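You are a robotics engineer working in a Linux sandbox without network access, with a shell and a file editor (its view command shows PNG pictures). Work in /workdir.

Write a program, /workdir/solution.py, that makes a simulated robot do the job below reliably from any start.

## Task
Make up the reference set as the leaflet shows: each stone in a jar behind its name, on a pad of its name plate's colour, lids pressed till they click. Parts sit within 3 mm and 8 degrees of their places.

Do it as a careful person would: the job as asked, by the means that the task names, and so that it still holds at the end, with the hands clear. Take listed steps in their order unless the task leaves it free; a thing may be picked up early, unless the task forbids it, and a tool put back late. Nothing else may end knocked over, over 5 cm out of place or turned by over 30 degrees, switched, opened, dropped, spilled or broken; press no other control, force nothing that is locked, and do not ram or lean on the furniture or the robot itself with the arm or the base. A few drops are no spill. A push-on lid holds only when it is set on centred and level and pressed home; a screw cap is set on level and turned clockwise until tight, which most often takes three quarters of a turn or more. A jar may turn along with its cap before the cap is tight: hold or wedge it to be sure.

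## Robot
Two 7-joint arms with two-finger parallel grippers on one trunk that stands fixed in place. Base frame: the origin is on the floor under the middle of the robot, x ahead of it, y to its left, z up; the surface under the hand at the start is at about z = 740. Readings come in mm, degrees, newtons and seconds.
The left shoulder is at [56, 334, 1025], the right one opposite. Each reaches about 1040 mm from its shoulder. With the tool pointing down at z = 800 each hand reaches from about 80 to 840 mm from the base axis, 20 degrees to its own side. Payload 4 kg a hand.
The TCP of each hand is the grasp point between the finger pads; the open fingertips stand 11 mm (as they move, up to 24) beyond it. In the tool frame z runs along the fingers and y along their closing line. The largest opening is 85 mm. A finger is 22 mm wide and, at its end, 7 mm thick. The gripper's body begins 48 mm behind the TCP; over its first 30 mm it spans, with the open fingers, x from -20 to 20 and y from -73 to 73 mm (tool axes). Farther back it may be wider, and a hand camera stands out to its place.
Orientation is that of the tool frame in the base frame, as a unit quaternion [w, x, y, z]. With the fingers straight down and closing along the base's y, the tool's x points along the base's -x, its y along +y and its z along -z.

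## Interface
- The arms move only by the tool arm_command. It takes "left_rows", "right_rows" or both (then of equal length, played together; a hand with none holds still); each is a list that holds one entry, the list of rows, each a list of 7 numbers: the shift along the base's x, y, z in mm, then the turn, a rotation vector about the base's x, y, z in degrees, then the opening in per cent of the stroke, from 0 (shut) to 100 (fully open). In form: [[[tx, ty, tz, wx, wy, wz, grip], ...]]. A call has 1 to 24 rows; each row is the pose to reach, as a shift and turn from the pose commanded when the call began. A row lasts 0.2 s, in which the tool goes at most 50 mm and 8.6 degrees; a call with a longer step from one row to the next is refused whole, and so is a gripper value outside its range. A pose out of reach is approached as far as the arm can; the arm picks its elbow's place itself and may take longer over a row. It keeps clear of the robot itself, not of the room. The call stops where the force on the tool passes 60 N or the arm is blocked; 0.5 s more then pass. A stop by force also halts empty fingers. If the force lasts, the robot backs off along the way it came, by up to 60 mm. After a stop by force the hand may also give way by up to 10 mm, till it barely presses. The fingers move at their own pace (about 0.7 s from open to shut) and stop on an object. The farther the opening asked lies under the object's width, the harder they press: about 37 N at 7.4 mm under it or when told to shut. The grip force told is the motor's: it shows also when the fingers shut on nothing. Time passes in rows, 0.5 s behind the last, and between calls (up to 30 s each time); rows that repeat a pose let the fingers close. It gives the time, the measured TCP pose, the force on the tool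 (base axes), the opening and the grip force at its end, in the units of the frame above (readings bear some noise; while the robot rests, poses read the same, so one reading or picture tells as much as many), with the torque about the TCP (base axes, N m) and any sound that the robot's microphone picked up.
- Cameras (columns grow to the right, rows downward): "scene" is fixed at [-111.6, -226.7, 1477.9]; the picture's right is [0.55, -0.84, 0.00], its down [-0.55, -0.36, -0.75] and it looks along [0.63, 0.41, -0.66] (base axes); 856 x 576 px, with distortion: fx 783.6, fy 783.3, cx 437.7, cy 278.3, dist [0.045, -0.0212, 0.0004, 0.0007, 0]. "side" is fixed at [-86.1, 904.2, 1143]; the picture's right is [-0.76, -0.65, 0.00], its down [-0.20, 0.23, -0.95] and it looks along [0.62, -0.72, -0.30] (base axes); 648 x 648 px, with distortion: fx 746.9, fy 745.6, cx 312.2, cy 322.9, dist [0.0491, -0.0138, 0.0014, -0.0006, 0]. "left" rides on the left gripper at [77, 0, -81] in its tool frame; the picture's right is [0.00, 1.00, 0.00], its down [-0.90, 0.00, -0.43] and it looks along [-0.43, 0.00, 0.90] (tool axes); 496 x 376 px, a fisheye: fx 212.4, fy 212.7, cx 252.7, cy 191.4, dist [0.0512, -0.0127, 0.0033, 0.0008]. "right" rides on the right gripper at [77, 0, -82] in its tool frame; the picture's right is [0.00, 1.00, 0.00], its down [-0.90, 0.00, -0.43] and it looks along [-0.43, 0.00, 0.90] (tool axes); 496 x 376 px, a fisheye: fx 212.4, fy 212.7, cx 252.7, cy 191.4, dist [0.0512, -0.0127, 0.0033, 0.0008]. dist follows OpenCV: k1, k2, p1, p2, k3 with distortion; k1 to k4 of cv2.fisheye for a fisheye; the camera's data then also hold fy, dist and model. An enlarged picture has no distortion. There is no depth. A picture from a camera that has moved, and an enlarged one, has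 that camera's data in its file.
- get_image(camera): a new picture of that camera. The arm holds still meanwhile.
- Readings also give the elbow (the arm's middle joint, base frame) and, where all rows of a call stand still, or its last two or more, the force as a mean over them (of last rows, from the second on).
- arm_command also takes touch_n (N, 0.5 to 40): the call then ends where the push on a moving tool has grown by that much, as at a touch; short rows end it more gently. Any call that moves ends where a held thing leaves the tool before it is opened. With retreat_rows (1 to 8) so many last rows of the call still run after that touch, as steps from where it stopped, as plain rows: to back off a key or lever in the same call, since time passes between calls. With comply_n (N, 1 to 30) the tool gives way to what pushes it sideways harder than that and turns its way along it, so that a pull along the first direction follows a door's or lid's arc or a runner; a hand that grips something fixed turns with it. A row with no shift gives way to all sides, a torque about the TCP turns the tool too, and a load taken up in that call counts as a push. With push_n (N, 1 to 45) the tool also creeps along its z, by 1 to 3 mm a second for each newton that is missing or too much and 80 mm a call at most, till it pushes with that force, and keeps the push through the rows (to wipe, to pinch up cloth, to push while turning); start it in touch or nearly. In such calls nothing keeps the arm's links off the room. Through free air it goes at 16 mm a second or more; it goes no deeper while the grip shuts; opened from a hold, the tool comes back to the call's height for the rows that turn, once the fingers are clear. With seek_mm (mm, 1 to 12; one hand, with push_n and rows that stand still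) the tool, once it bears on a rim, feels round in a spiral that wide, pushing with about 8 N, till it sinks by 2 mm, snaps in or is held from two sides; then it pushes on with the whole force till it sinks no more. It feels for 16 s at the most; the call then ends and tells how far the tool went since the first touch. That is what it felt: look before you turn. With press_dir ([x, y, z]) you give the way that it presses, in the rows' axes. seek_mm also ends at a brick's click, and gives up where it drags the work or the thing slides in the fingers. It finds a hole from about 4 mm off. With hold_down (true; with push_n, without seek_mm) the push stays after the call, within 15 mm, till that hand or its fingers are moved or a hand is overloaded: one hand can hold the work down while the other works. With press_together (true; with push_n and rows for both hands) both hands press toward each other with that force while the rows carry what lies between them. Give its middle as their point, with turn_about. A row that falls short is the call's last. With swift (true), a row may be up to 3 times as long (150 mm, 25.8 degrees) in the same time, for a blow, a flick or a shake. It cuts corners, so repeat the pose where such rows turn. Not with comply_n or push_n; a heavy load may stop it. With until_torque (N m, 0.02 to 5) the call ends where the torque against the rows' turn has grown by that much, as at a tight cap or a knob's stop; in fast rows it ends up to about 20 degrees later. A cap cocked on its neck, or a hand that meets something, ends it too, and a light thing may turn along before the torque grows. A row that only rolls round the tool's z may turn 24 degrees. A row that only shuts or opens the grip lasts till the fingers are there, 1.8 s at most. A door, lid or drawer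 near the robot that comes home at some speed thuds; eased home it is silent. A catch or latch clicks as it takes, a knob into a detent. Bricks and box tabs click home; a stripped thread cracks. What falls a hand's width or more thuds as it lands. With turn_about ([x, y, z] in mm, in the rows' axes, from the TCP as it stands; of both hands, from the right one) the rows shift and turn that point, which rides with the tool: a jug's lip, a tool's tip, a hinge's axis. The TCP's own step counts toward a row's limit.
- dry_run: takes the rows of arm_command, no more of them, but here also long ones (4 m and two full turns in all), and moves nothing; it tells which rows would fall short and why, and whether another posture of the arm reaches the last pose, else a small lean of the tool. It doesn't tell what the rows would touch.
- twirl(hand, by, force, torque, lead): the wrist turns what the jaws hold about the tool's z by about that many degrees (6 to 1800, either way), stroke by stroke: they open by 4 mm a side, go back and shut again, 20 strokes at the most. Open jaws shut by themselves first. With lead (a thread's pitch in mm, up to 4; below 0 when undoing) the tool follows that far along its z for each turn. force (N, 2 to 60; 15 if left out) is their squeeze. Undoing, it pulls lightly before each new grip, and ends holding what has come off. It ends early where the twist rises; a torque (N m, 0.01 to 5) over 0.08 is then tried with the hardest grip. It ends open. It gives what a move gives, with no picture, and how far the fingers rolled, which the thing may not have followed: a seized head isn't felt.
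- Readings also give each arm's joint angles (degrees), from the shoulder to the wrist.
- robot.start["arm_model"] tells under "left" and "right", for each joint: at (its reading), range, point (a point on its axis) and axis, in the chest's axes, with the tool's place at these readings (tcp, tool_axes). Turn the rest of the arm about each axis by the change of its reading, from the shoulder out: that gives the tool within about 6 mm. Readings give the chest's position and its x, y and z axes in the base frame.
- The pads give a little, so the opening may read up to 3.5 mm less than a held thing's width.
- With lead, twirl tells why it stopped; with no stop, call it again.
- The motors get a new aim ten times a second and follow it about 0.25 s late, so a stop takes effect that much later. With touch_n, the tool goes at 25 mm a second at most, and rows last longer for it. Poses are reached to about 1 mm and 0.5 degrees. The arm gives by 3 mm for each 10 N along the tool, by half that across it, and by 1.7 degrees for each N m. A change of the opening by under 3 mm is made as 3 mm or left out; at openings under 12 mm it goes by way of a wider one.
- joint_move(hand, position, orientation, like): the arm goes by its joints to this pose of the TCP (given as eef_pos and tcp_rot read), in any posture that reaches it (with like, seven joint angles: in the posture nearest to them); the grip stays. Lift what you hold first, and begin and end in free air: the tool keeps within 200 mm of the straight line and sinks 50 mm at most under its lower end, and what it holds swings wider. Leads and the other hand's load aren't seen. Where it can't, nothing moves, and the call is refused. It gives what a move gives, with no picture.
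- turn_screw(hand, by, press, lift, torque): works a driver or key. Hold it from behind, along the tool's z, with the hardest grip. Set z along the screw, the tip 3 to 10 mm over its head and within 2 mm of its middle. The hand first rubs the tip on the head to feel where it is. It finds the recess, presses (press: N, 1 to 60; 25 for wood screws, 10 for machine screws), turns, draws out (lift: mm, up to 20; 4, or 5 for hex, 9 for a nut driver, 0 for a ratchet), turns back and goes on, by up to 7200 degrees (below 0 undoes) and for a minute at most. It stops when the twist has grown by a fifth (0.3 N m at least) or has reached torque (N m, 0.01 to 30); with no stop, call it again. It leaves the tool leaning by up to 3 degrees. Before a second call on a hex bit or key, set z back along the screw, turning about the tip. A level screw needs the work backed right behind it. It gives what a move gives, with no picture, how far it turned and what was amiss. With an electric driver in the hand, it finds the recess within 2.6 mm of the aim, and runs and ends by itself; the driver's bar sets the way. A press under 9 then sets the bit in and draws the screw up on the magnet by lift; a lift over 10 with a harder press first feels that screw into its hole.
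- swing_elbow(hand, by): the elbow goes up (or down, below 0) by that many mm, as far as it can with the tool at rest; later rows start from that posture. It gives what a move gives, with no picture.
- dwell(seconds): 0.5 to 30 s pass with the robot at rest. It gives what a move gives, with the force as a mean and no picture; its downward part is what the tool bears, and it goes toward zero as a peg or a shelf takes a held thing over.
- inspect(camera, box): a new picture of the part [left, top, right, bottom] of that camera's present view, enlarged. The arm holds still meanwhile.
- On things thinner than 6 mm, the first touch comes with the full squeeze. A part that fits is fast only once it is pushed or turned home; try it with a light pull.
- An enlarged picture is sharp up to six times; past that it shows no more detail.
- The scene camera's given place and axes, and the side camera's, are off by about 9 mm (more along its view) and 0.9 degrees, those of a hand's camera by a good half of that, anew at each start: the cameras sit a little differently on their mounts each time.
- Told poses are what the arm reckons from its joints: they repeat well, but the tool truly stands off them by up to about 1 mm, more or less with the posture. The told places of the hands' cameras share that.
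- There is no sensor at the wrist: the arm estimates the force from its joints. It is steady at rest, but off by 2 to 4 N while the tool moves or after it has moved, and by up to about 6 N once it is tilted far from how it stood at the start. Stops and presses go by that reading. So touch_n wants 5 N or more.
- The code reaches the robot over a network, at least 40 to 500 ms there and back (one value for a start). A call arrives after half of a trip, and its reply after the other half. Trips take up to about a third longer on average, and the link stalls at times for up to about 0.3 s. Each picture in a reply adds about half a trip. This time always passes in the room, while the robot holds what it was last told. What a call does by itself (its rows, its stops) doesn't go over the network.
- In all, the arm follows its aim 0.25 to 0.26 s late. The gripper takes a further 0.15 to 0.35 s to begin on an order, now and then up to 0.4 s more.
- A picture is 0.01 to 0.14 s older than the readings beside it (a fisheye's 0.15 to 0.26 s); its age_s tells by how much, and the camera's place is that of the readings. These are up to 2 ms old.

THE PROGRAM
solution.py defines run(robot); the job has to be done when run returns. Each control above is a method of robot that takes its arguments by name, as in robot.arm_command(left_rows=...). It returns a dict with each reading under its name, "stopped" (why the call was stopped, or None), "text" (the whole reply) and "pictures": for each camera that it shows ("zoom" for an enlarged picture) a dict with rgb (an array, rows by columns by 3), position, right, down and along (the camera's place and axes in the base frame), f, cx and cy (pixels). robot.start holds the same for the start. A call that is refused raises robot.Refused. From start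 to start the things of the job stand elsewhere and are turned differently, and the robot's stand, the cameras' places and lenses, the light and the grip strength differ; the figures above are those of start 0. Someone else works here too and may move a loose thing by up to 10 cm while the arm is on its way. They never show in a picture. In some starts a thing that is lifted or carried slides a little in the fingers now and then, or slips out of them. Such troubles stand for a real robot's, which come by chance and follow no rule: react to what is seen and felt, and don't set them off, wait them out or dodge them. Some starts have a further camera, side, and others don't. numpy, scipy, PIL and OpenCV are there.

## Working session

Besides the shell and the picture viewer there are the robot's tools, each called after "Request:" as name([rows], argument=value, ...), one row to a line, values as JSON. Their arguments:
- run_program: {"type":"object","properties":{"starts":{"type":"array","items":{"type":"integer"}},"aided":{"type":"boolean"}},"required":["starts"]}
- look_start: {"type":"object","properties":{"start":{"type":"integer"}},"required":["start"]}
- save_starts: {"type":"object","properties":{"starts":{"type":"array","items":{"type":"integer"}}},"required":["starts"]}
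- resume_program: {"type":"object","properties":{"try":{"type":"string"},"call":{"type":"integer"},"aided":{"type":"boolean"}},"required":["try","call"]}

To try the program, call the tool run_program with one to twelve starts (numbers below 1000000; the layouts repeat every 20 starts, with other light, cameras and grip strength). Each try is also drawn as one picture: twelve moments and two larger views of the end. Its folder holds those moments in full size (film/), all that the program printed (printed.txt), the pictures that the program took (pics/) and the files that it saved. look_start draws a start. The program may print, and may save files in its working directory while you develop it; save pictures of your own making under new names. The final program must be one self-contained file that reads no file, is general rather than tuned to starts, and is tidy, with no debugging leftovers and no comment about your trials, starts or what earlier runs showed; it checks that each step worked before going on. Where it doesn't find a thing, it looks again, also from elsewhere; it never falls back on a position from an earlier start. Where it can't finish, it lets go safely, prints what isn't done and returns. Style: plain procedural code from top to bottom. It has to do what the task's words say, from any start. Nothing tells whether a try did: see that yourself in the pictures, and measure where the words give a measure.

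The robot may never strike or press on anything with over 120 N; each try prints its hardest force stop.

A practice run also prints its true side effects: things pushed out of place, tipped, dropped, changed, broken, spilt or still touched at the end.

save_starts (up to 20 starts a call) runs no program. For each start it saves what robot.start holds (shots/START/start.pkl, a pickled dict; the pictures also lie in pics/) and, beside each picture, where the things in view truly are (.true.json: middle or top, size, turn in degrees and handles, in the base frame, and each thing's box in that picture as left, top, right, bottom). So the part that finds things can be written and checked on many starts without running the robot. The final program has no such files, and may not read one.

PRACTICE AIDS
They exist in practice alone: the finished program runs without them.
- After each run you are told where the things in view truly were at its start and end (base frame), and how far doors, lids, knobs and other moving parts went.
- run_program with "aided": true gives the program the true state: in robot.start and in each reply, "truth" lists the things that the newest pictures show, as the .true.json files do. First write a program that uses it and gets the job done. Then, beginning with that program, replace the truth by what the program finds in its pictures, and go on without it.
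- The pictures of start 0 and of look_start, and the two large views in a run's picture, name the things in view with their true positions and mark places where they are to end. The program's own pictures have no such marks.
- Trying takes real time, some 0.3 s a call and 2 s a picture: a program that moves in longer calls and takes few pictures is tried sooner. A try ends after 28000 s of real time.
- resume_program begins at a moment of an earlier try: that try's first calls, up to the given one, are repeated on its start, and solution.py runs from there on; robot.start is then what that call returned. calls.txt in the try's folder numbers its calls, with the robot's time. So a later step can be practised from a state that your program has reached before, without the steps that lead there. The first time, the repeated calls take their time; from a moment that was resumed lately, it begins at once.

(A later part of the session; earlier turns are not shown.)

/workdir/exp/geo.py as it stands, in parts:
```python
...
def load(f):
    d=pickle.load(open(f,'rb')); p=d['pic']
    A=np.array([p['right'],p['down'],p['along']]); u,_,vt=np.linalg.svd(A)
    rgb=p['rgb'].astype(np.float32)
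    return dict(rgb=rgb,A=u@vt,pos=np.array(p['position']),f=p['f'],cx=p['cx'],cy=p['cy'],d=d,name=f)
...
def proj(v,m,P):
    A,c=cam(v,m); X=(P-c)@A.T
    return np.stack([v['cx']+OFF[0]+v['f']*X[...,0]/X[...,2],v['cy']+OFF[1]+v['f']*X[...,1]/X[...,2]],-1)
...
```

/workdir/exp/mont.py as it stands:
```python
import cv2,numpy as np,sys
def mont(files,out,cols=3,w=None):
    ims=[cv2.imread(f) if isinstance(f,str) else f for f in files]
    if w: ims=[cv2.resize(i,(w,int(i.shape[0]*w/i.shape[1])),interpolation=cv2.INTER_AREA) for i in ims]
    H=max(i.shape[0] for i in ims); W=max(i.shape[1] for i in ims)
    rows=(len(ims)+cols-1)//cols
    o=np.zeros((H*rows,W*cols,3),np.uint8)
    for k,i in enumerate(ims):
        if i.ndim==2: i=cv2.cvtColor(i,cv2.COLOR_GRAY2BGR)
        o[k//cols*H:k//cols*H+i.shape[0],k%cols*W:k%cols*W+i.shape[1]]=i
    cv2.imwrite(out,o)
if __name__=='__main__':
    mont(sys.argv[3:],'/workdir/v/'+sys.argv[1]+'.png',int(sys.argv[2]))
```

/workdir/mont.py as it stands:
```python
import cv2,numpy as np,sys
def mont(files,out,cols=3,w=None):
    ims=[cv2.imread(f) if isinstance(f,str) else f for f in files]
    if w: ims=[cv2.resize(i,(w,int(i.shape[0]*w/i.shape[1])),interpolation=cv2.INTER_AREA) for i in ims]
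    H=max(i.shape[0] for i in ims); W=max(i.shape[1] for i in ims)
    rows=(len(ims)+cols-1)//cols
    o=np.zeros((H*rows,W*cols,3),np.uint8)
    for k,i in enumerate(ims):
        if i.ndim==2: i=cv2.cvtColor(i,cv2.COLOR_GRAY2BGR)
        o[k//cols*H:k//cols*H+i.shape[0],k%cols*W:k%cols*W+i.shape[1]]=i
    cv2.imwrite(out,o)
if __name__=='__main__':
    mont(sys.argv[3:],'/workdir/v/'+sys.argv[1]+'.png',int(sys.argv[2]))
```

```bash
cd /workdir/exp; cat > j7.py <<'E'
import pickle,glob,numpy as np
from scipy.spatial.transform import Rotation as Rot
seen=set()
for f in sorted(glob.glob('../runs/00[46]_start[019]/s*.pkl')):
    d=pickle.load(open(f,'rb')); r=d['read']; h=d['cam']; s=1 if h=='left' else -1
    p=r[h+'_eef_pos']; q=r[h+'_tcp_rot']; X=Rot.from_quat([*q[1:],q[0]]).apply([-1,0,0]); yaw=np.degrees(np.arctan2(X[1],X[0]))
    az=np.degrees(np.arctan2(p[1]-s*334,p[0]-56)); j=r[h+'_joint angles']
    key=(h,round(p[0]/60),round(p[1]/60),round(yaw/20))
    if key in seen: continue
    seen.add(key)
    print(h,np.round(p),'syaw %4.0f saz %4.0f  r %4.0f j7+s(yaw-az) %4.0f'%(s*yaw,s*az,np.hypot(p[1]-s*334,p[0]-56),(j[6]+s*(yaw-az))%360),np.round(j).astype(int))
E
python3 j7.py | awk 'NR%2==0' | head -34
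cat > ortho.py <<'E'
from geo import *
from mont import mont
def ortho(v,m,x0,x1,y0,y1,z,res=1.):
    X,Y=np.meshgrid(np.arange(x0,x1,res),np.arange(y0,y1,res),indexing='ij')
    u=proj(v,m,np.stack([X,Y,0*X+z],-1)).astype(np.float32)
    return cv2.remap(v['rgb'],u[...,0],u[...,1],cv2.INTER_LINEAR,borderValue=(-1,-1,-1),borderMode=cv2.BORDER_CONSTANT),(u>1).all(-1)&(u<494).all(-1)
if __name__=='__main__':
  outs=[]
  for s in (1,3,9,18):
    best=np.full((620,1100),1e9); im=np.zeros((620,1100,3),np.float32); G=np.zeros((620,1100))
    for f in sorted(glob.glob(f'../runs/006_start{s}/s*_s[lr].pkl')):
        v=load(f); o,ok=ortho(v,np.zeros(6),250,870,-420,680,751)
        X,Y=np.meshgrid(np.arange(250,870),np.arange(-420,680),indexing='ij')
        d=np.hypot(X-v['pos'][0]-20,Y-v['pos'][1]); d[~ok]=1e9
        l=np.log(np.maximum(o,0)+4); g=l[...,1]-(l[...,0]+l[...,2])/2; g/=np.median(g[d<200])
        k=d<best; best[k]=d[k]; im[k]=o[k]; G[k]=g[k]
    outs+= [im[::-1,::-1,::-1].clip(0,255).astype(np.uint8),np.clip(cv2.GaussianBlur(G,(0,0),1)[::-1,::-1]*170,0,255).astype(np.uint8)]
  mont(outs,'../v/a.png',2,w=900)
E
python3 ortho.py
```

```text
left [438. 242. 900.] syaw   60 saz  -13  r  393 j7+s(yaw-az)  157 [-19  28 -44 109  24  52  83]
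left [393. 216. 900.] syaw -180 saz  -19  r  357 j7+s(yaw-az)  174 [  7  18 -15 116   6  46 -25]
left [421. 216. 960.] syaw    0 saz  -18  r  384 j7+s(yaw-az)  149 [-30  30 -69 105  31  66 130]
left [524. 238. 831.] syaw    0 saz  -12  r  478 j7+s(yaw-az)  142 [-20  49 -53  97  45  57 130]
left [455. 127. 830.] syaw    0 saz  -27  r  450 j7+s(yaw-az)  141 [ -5  46 -52 103  44  54 114]
left [518. 442. 806.] syaw    0 saz   13  r  475 j7+s(yaw-az)  139 [-45  52 -53  99  50  56 152]
left [361. 443. 804.] syaw    0 saz   20  r  324 j7+s(yaw-az)  126 [-59  41 -55 127  54  41 145]
left [572. 298. 804.] syaw    0 saz   -4  r  517 j7+s(yaw-az)  143 [-25  55 -52  90  48  59 139]
left [477. -42. 814.] syaw   -0 saz  -42  r  564 j7+s(yaw-az)  137 [ 10  70 -75  78  67  80  96]
left [320. -41. 805.] syaw    0 saz  -55  r  459 j7+s(yaw-az)  124 [ 16  65 -75 102  68  72  70]
left [585. 146. 805.] syaw    0 saz  -20  r  561 j7+s(yaw-az)  136 [-12  72 -77  80  70  81 116]
left [508.  38. 804.] syaw    0 saz  -33  r  540 j7+s(yaw-az)  134 [  0  71 -76  84  69  79 100]
left [477. 490. 999.] syaw    0 saz   20  r  449 j7+s(yaw-az)  153 [-58  34 -62  88  30  77 174]
left [ 638.  260. 1001.] syaw    0 saz   -7  r  586 j7+s(yaw-az)  158 [-14  49 -55  56  39  91 151]
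right [ 637. -200. 1000.] syaw   -0 saz  -13  r  596 j7+s(yaw-az)  162 [ -6  49 -49  53  35  90 149]
right [ 478.   30. 1001.] syaw    0 saz  -41  r  557 j7+s(yaw-az)  159 [ 18  43 -49  65  32  84 118]
right [463. -25. 829.] syaw  -89 saz  -37  r  511 j7+s(yaw-az)  124 [   5   94 -115   90   94  115  175]
right [623. -38. 830.] syaw   -0 saz  -28  r  639 j7+s(yaw-az)  146 [  4  83 -97  57  88  99 118]
right [ 478.   30. 1000.] syaw    0 saz  -41  r  557 j7+s(yaw-az)  157 [ 16  45 -55  64  36  87 116]
right [ 459. -115.  828.] syaw  -71 saz  -29  r  459 j7+s(yaw-az)  132 [ -9  55 -66 101  57  64 174]
right [ 402. -135.  829.] syaw   20 saz  -30  r  399 j7+s(yaw-az)  141 [ -3  40 -49 112  41  47  92]
```

View /workdir/v/a.png

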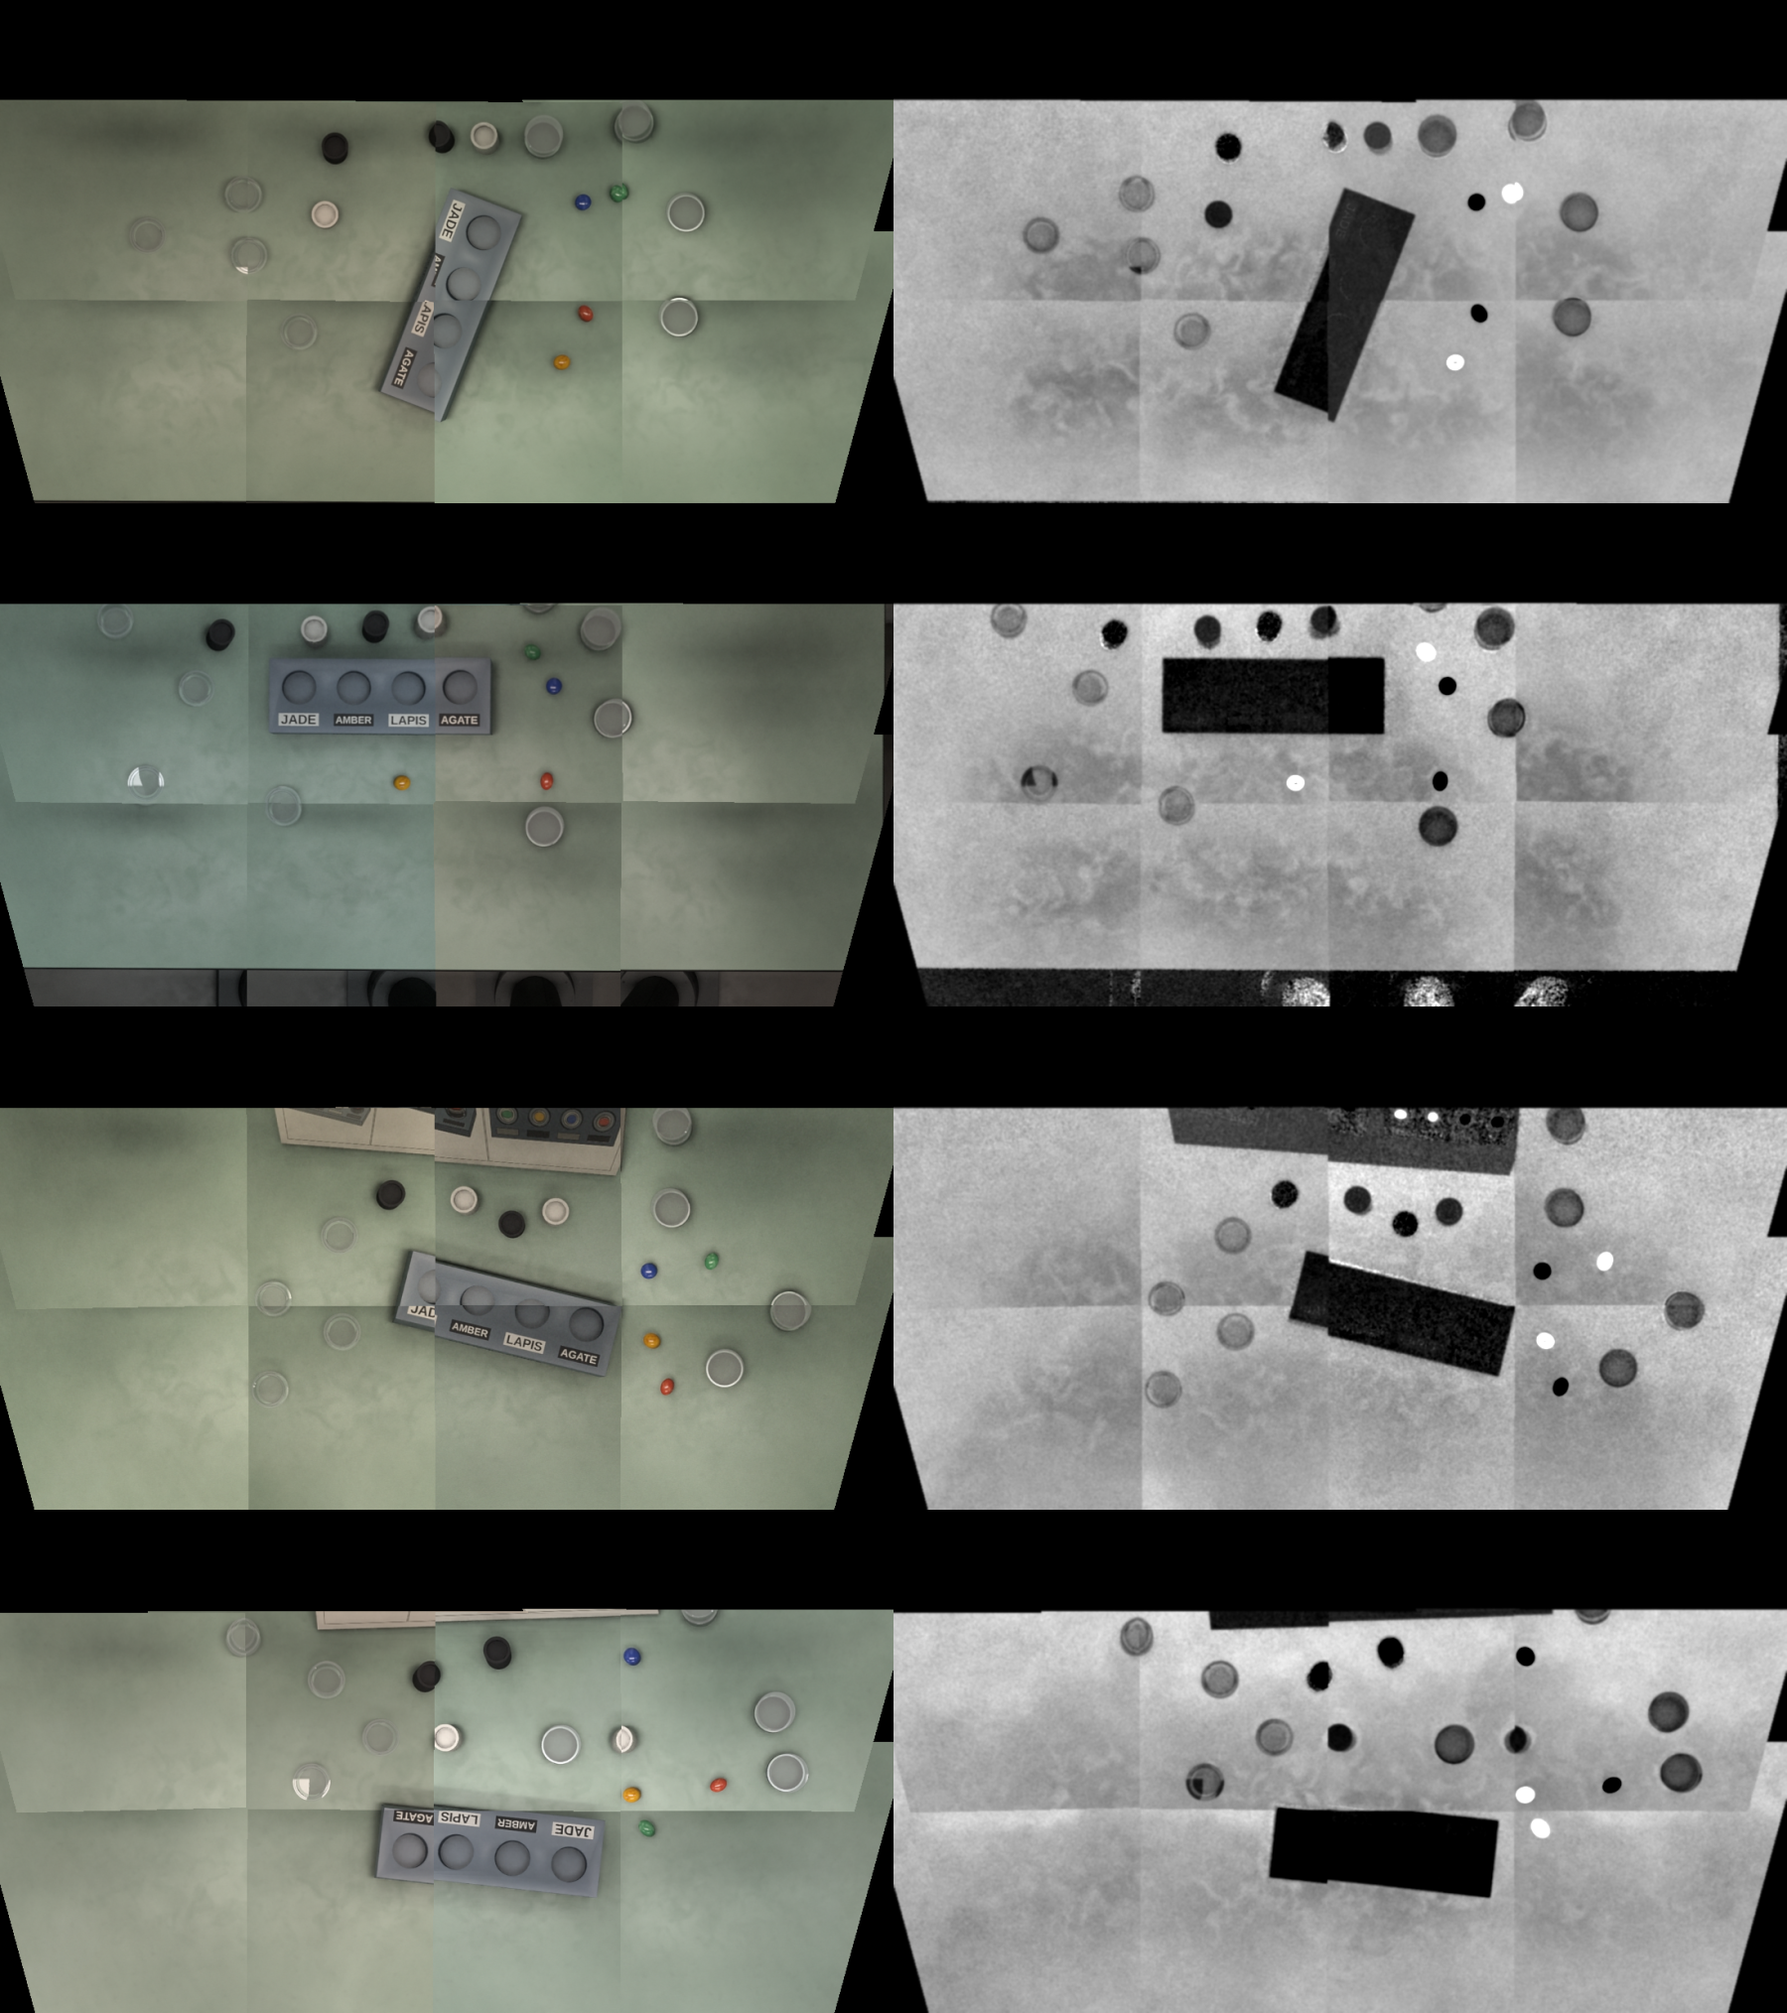

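```bash
cd /workdir; ls; ls exp runs v | head -120; cat exp/base.py; cat exp/geo.py
```

```text
exp
mont.py
pics
runs
shots
solution.py
start0
summ.py
v
exp:
base.py
cal0.pkl
cal1.py
e1.py
e2.py
e3.py
e4.py
geo.py
j7.py
mont.py
ortho.py
prof.py

runs:
002_start0
003_start0
004_start0
005_start0
006_start1
006_start18
006_start3
006_start9

v:
a.png
b.png
c.png
m0.png
m1.png
m2.png
m3.png
m4.png
import numpy as np, cv2, pickle
from scipy.spatial.transform import Rotation as Rot
class S: pass
def init(robot):
    S.robot=robot; S.r=dict(robot.start); S.grip={'left':100.,'right':100.}; S.n=0
def upd(r):
    S.r.update(r); return r
def pose(h):
    q=S.r[h+'_tcp_rot']; return np.array(S.r[h+'_eef_pos'],float), Rot.from_quat([q[1],q[2],q[3],q[0]])
def down(yaw,tilt=0):
    return Rot.from_euler('z',yaw,degrees=True)*Rot.from_euler('y',180+tilt,degrees=True)
def move(h,p=None,R=None,gap=None,step=40,hold=0,**kw):
    while True:
        p0,R0=pose(h)
        d=np.zeros(3) if p is None else np.array(p,float)-p0
        w=np.zeros(3) if R is None else (R*R0.inv()).as_rotvec(degrees=True)
        if gap is not None: S.grip[h]=float(np.clip(gap/85*100,0,100))
        n=int(max(1,np.ceil(np.linalg.norm(d)/step),np.ceil(np.linalg.norm(w)/8.4)))
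        m=min(n,24-hold)
        rows=[[*(d*(i+1)/n),*(w*(i+1)/n),S.grip[h]] for i in range(m)]
        rows+= [rows[-1]]*hold
        r=upd(S.robot.arm_command(**{h+'_rows':[[[float(x) for x in q] for q in rows]]},**kw))
        if m==n or r['stopped']: return r
def show(tag,h='left'):
    r=S.r; p,R=pose(h)
    print(tag,'t',r['time'],'p',p,'rv',np.round((R*down(0).inv()).as_rotvec(degrees=True),2),'F',r[h+'_ft_force'],'gap',r[h+'_finger_gap'],'gf',r[h+'_finger_force'],'stop',r['stopped'])
def snap(cam,box=None,tag=''):
    r=S.robot.get_image(camera=cam) if box is None else S.robot.inspect(camera=cam,box=[int(b) for b in box])
    p=r['pictures'][cam if box is None else 'zoom']
    S.n+=1
    pickle.dump(dict(pic=p,cam=cam,box=box,read={k:v for k,v in S.r.items() if k!='pictures'},truth=r.get('truth')),open(f's{S.n:02d}{tag}.pkl','wb'))
    cv2.imwrite(f's{S.n:02d}{tag}.png',p['rgb'][...,::-1])
    return p
def truth(name): return [t for t in S.r['truth'] if t['name']==name]
def fish(h,P):
    c=S.robot.start['pictures'][h]; p0=np.array(S.robot.start[h+'_eef_pos']); q=S.robot.start[h+'_tcp_rot']; R0=Rot.from_quat([q[1],q[2],q[3],q[0]])
    p,R=pose(h)
    Q=R0.apply(R.inv().apply(np.asarray(P,float)-p))+p0-c['position']
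    X=Q@np.array([c['right'],c['down'],c['along']]).T
    r=np.hypot(X[:,0],X[:,1])+1e-9; th=np.arctan2(r,X[:,2]); k=c['dist']
    td=th*(1+k[0]*th**2+k[1]*th**4+k[2]*th**6+k[3]*th**8)
    return np.c_[c['cx']+c['f']*td*X[:,0]/r,c['cy']+c['fy']*td*X[:,1]/r]
def zoom(h,c,r,tag='',dz=12):
    a=np.linspace(0,2*np.pi,16); 
    P=np.vstack([np.c_[c[0]+r*np.cos(a),c[1]+r*np.sin(a),0*a+c[2]+z] for z in (-dz,dz)])
    u=fish(h,P); lo=np.clip(u.min(0),0,[480,360]); hi=np.clip(u.max(0),16,[496,376])
    return snap(h,[lo[0],lo[1],hi[0],hi[1]],tag)
def over(h,c,z,yaw=0,off=77,**kw):
    a=np.radians(yaw); return move(h,[c[0]+off*np.cos(a),c[1]+off*np.sin(a),z],down(yaw),**kw)
import numpy as np, cv2, pickle, glob
from scipy.spatial.transform import Rotation as Rot
from scipy.optimize import least_squares
from scipy import ndimage
def load(f):
    d=pickle.load(open(f,'rb')); p=d['pic']
    A=np.array([p['right'],p['down'],p['along']]); u,_,vt=np.linalg.svd(A)
    rgb=p['rgb'].astype(np.float32)
    return dict(rgb=rgb,A=u@vt,pos=np.array(p['position']),f=p['f'],cx=p['cx'],cy=p['cy'],d=d,name=f)
def cam(v,m):
    return Rot.from_rotvec(m[3:6],degrees=True).as_matrix()@v['A'], v['pos']+v['A'].T@m[:3]
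OFF=[0,0]
def proj(v,m,P):
    A,c=cam(v,m); X=(P-c)@A.T
    return np.stack([v['cx']+OFF[0]+v['f']*X[...,0]/X[...,2],v['cy']+OFF[1]+v['f']*X[...,1]/X[...,2]],-1)
def samp(img,u):
    return ndimage.map_coordinates(img,[u[...,1],u[...,0]],order=1,mode='nearest')
def place(P,h):
    a=np.radians(h[2]); c,s=np.cos(a),np.sin(a)
    return np.c_[h[0]+c*P[:,0]-s*P[:,1],h[1]+s*P[:,0]+c*P[:,1],h[3]+P[:,2]]
def rect(cx,cy,w,h,z,step=2.):
    P=[];N=[]
    for s in(-1,1):
        for x in np.arange(-w/2+1.5,w/2-1,step): P.append([cx+x,cy+s*h/2,z]);N.append([0,s,0])
        for y in np.arange(-h/2+1.5,h/2-1,step): P.append([cx+s*w/2,cy+y,z]);N.append([s,0,0])
    return np.array(P),np.array(N,float)
def circ(cx,cy,r,z,n=60):
    a=np.arange(n)*2*np.pi/n; N=np.c_[np.cos(a),np.sin(a),0*a]
    return N*r+[cx,cy,z],N
def normals(v,m,P,N):
    T=np.cross([0,0,1.],N); u=proj(v,m,P); t=proj(v,m,P+.1*T)-u; n=np.c_[t[:,1],-t[:,0]]; n/=np.linalg.norm(n,axis=1)[:,None]
    d=proj(v,m,P+.1*N)-u; s=(d*n).sum(1); return u,n*np.sign(s)[:,None],np.abs(s)*10
def edges(img,u,n,w,pol):
    s=np.linspace(-1,1,41)[None]*w[:,None]
    q=u[:,None]+s[...,None]*n[:,None]
    g=samp(img,q+.6*n[:,None])-samp(img,q-.6*n[:,None])
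    g=np.where(pol[:,None]==0,np.abs(g),g*pol[:,None])
    k=np.clip(g.argmax(1),1,39); i=np.arange(len(u))
    top=g[i,k]; ww=np.clip(g-.5*top[:,None],0,None)*(np.abs(s-s[i,k][:,None])<2.)
    e=(ww*s).sum(1)/(ww.sum(1)+1e-9)
    ok=(u>3).all(1)&(u<img.shape[0]-4).all(1)&(k>1)&(k<39)
    return u+e[:,None]*n,top*ok
```

```bash
cd /workdir; cat exp/cal1.py; cat exp/e3.py; cat exp/e4.py; cat summ.py mont.py
```

```text
from geo import *
import geo
V=[load(f) for f in sorted(glob.glob('../runs/004_start0/s*.pkl'))[:13]]
for v in V:
    v['L']=cv2.GaussianBlur(np.log(v['rgb'].mean(2)+10),(0,0),.7)
    v['C']=cv2.GaussianBlur(np.log((v['rgb'][...,2]+10)/(v['rgb'][...,1]+10)),(0,0),.7)
def model(g):
    out=[]
    for k,x in enumerate((-1.5,-.5,.5,1.5)):
        P,N=rect(x*66,g[0],48,15,25+g[3]); P=P+N*np.where(N[:,:1]!=0,g[1],g[2]); out.append((P,N,'L',[-1,1][k%2],'plate'))
        P,N=circ(x*66,g[4],g[5],25); out.append((P,N,'L',1,'pocket'))
    P,N=rect(0,0,270,90,25,3); out.append((P,N,'C',-1,'out'))
    return out
g=np.array([-29,0,0,.3,10,21.]); m=np.array([5.,0,0,0,0,0]); h=np.array([422,216,-122,740.])
for w in (6,4,2,1,.7,.7):
    obs=[]
    for v in V:
        for j,(P,N,ch,pol,kind) in enumerate(model(g)):
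            if w>3 and kind=='pocket': continue
            Pw=place(P,h); Nw=place(N,[0,0,h[2],0]); u,n,sc=normals(v,m,Pw,Nw)
            e,s=edges(v[ch],u,n,np.maximum(w*sc,2.5),np.full(len(u),pol)); ok=s>(.08 if ch=='L' else .03)
            face=((cam(v,m)[1]-Pw)*Nw).sum(1)
            if kind=='out': ok&=face<0
            if kind=='pocket': ok&=face<-15
            obs.append((v,j,ok,e,n))
    def res(x,sep=False):
        M=model(x[10:16] if w<3 else g); geo.OFF[:]=x[16:18]*0
        r=[((proj(v,x[:6],place(M[j][0],x[6:10]))-e)*n).sum(1)[ok] for v,j,ok,e,n in obs]
        return r if sep else np.concatenate(r)
    s=least_squares(res,np.r_[m,h,g,0,0],loss='soft_l1',f_scale=.5); m,h,g=s.x[:6],s.x[6:10],s.x[10:16]
    print(w,np.round(m,2),np.round(h,2),np.round(g,2),np.median(np.abs(s.fun)))
for v in V:
    ob=[o for o in obs if o[0] is v]; M=model(g)
    f=lambda x:np.concatenate([((proj(v,m,place(M[j][0],x))-e)*n).sum(1)[ok] for v,j,ok,e,n in ob])
    s=least_squares(f,h,loss='soft_l1',f_scale=.5); print(v['name'][-10:],np.round(s.x-h,2),np.median(np.abs(s.fun)).round(2))
pickle.dump((m,h,g),open('cal0.pkl','wb'))
GAP=[0,8.8,16.3,20.4,32.5,40.5,45.2,55.3,70.4,85.2]; TIP=[24.2,24.4,24.3,24.2,23.4,22.6,22,20.2,16.4,10.9]
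def tip(g): return np.interp(g,GAP,TIP)
def near(name,c):
    return min([t for t in S.r['truth'] if name in t['name']],key=lambda t:np.hypot(t['centre'][0]-c[0],t['centre'][1]-c[1]))
def tr(name,c):
    t=near(name,c); print('      truth',t['name'],t['centre'],t['yaw'],t['tilt'])
def pocket(k):
    t=truth('jar holder')[0]; a=np.radians(t['yaw']); ex=np.array([np.cos(a),np.sin(a)]); ey=np.array([-ex[1],ex[0]])
    return np.array(t['centre'][:2])+(k-1.5)*66*ex+10*ey,t['yaw']
def extra(r):
    print('      text:',[l for l in r['text'].split('\n') if not l.startswith(('left_','right_','chest','time','left joints'))])
def job(name,c,k,width,tipz,seat,yaw=0,yaw2=None,off=(0,0),push=8,squeeze=8):
    h='left'
    c=near(name,c)['centre']; print('==',name,c,k)
    move(h,[c[0],c[1],830],down(yaw),gap=width+14); c=near(name,c)['centre']
    z=740+tipz+tip(width)
    move(h,[c[0],c[1],z+15],down(yaw)); move(h,[c[0],c[1],z],down(yaw),step=5); show('at')
    move(h,gap=width-squeeze); show('grip')
    move(h,[c[0],c[1],830]); show('lift'); tr(name,c)
    p,a=pocket(k); yaw2=(a+20)%180-20
    move(h,[p[0],p[1],830],down(yaw2)); p,a=pocket(k); p=p+off; show('over'); tr(name,p)
    zoom(h,[*pose(h)[0]-[0,0,25]],34,'_held')
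    zs=740+seat+tipz+tip(width)
    move(h,[p[0],p[1],zs+20],down(yaw2)); show('near'); print('      want',p.round(1),zs)
    r=move(h,pose(h)[0]-[0,0,22],step=2,touch_n=5); show('touch'); tr(name,p); extra(r)
    r=upd(S.robot.arm_command(left_rows=[[[0,0,0,0,0,0,S.grip[h]]]*2],push_n=push,seek_mm=3)); show('seek'); extra(r); tr(name,p)
    r=move(h,gap=width+8); show('open'); extra(r)
    move(h,[p[0],p[1],830]); tr(name,p)
    zoom(h,[p[0],p[1],780],34,'_done')
    return p
def run(robot):
    init(robot)
    move('right',[350,-450,1000])
    job('gem',(441,443),0,40,17,17)
    job('gem',(514,413),1,45,10,17)
    job('gem',(469,545),2,40,17,17,off=(1.5,0))
    job('gem',(577,540),3,45,10,17,off=(1.5,0))
    job('pad',(577,220),0,32,12,21.5)
    job('pad',(573,298),1,32,15,21.5,off=(1.5,0))
    job('pad',(640,138),2,32,12,21.5,off=(0,1.5))
    job('jade',(525,-59),0,17,4,40,yaw=122)
    job('amber',(584,145),1,19,4,40,yaw=90)
    job('lapis',(430,38),2,20,4,40,yaw=0)
    job('lid',(400,-41),0,46,10,33,push=40)
    job('lid',(588,-79),1,46,10,33,push=40,off=(1.5,0))
GAP=[0,8.8,16.3,20.4,32.5,40.5,45.2,55.3,70.4,85.2]; TIP=[24.2,24.4,24.3,24.2,23.4,22.6,22,20.2,16.4,10.9]
def tip(g): return np.interp(g,GAP,TIP)
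def near(name,c):
    return min([t for t in S.r['truth'] if name in t['name']],key=lambda t:np.hypot(t['centre'][0]-c[0],t['centre'][1]-c[1]))
def tr(name,c):
    t=near(name,c); print('      truth',t['name'],t['centre'],t['yaw'],t['tilt'])
def pocket(k):
    t=truth('jar holder')[0]; a=np.radians(t['yaw']); ex=np.array([np.cos(a),np.sin(a)]); ey=np.array([-ex[1],ex[0]])
    return np.array(t['centre'][:2])+(k-1.5)*66*ex+10*ey,t['yaw']
def extra(r):
    print('      text:',[l for l in r['text'].split('\n') if not l.startswith(('left_','right_','chest','time','left joints'))])
def run(robot):
    init(robot)
    move('right',[480,-450,1000]); 
    for x,y in [(400,490),(560,490),(560,260),(400,260)]:
        move('left',[x+77,y,1000],down(0),gap=85); zoom('left',[x+20,y,750],150,'_sl')
    snap('left',None,'_fish')
    move('left',[400,520,1000])
    for x,y in [(400,-200),(560,-200),(560,30),(400,30)]:
        move('right',[x+77,y,1000],down(0),gap=85); zoom('right',[x+20,y,750],150,'_sr')
    h='right'
    for name,w,tz,sq in (('jade',17,1.0,3),('amber',19,2,3),('lapis',20,1.0,3),('agate',16,2.5,3)):
        t=near(name,(0,0)); c=t['centre']; yaw=(t['yaw']+20)%180-20
        if np.hypot(c[0]-56,c[1]+334)>700: continue
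        if name=='lapis': yaw=0
        move(h,[c[0],c[1],830],down(yaw),gap=w+12); zoom(h,c,25,'_'+name)
        z=740+tz+tip(w)
        move(h,[c[0],c[1],z+10],down(yaw)); move(h,[c[0],c[1],z],down(yaw),step=5); show(name+' at',h); tr(name,c)
        move(h,gap=w-sq); show('grip',h); tr(name,c)
        move(h,[c[0],c[1],820]); show('lift',h); tr(name,c); zoom(h,[*pose(h)[0]-[0,0,20]],22,'_held')
        move(h,[c[0]-60,c[1],820],down(45));move(h,[c[0],c[1],820],down(yaw)); show('back',h); tr(name,c)
        move(h,[c[0],c[1],z+1],down(yaw)); move(h,gap=w+10); move(h,[c[0],c[1],830]); tr(name,c)
    print('.'*2000)
import json,glob,pickle,numpy as np
def truth(s):
    T={}
    for f in sorted(glob.glob(f'shots/{s}/pics/*.true.json')):
        for t in json.load(open(f))['things']:
            T[(t['name'],tuple(t['centre']))]=t
    return sorted(T.values(),key=lambda t:t['name'])
if __name__=='__main__':
  for s in range(20):
    d=pickle.load(open(f'shots/{s}/start.pkl','rb'))
    print('==',s,list(d['pictures']),d['left_eef_pos'],d['right_eef_pos'],d['left_tcp_rot'],d['right_tcp_rot'],d['chest position'],d['pictures']['scene']['position'],d['pictures']['scene']['rgb'].shape,d['pictures']['left']['rgb'].shape)
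    for t in truth(s): print('   ',t['name'],t['centre'],t['size'],t['yaw'],t['tilt'])
import cv2,numpy as np,sys
def mont(files,out,cols=3,w=None):
    ims=[cv2.imread(f) if isinstance(f,str) else f for f in files]
    if w: ims=[cv2.resize(i,(w,int(i.shape[0]*w/i.shape[1])),interpolation=cv2.INTER_AREA) for i in ims]
    H=max(i.shape[0] for i in ims); W=max(i.shape[1] for i in ims)
    rows=(len(ims)+cols-1)//cols
    o=np.zeros((H*rows,W*cols,3),np.uint8)
    for k,i in enumerate(ims):
        if i.ndim==2: i=cv2.cvtColor(i,cv2.COLOR_GRAY2BGR)
        o[k//cols*H:k//cols*H+i.shape[0],k%cols*W:k%cols*W+i.shape[1]]=i
    cv2.imwrite(out,o)
if __name__=='__main__':
    mont(sys.argv[3:],'/workdir/v/'+sys.argv[1]+'.png',int(sys.argv[2]))
```

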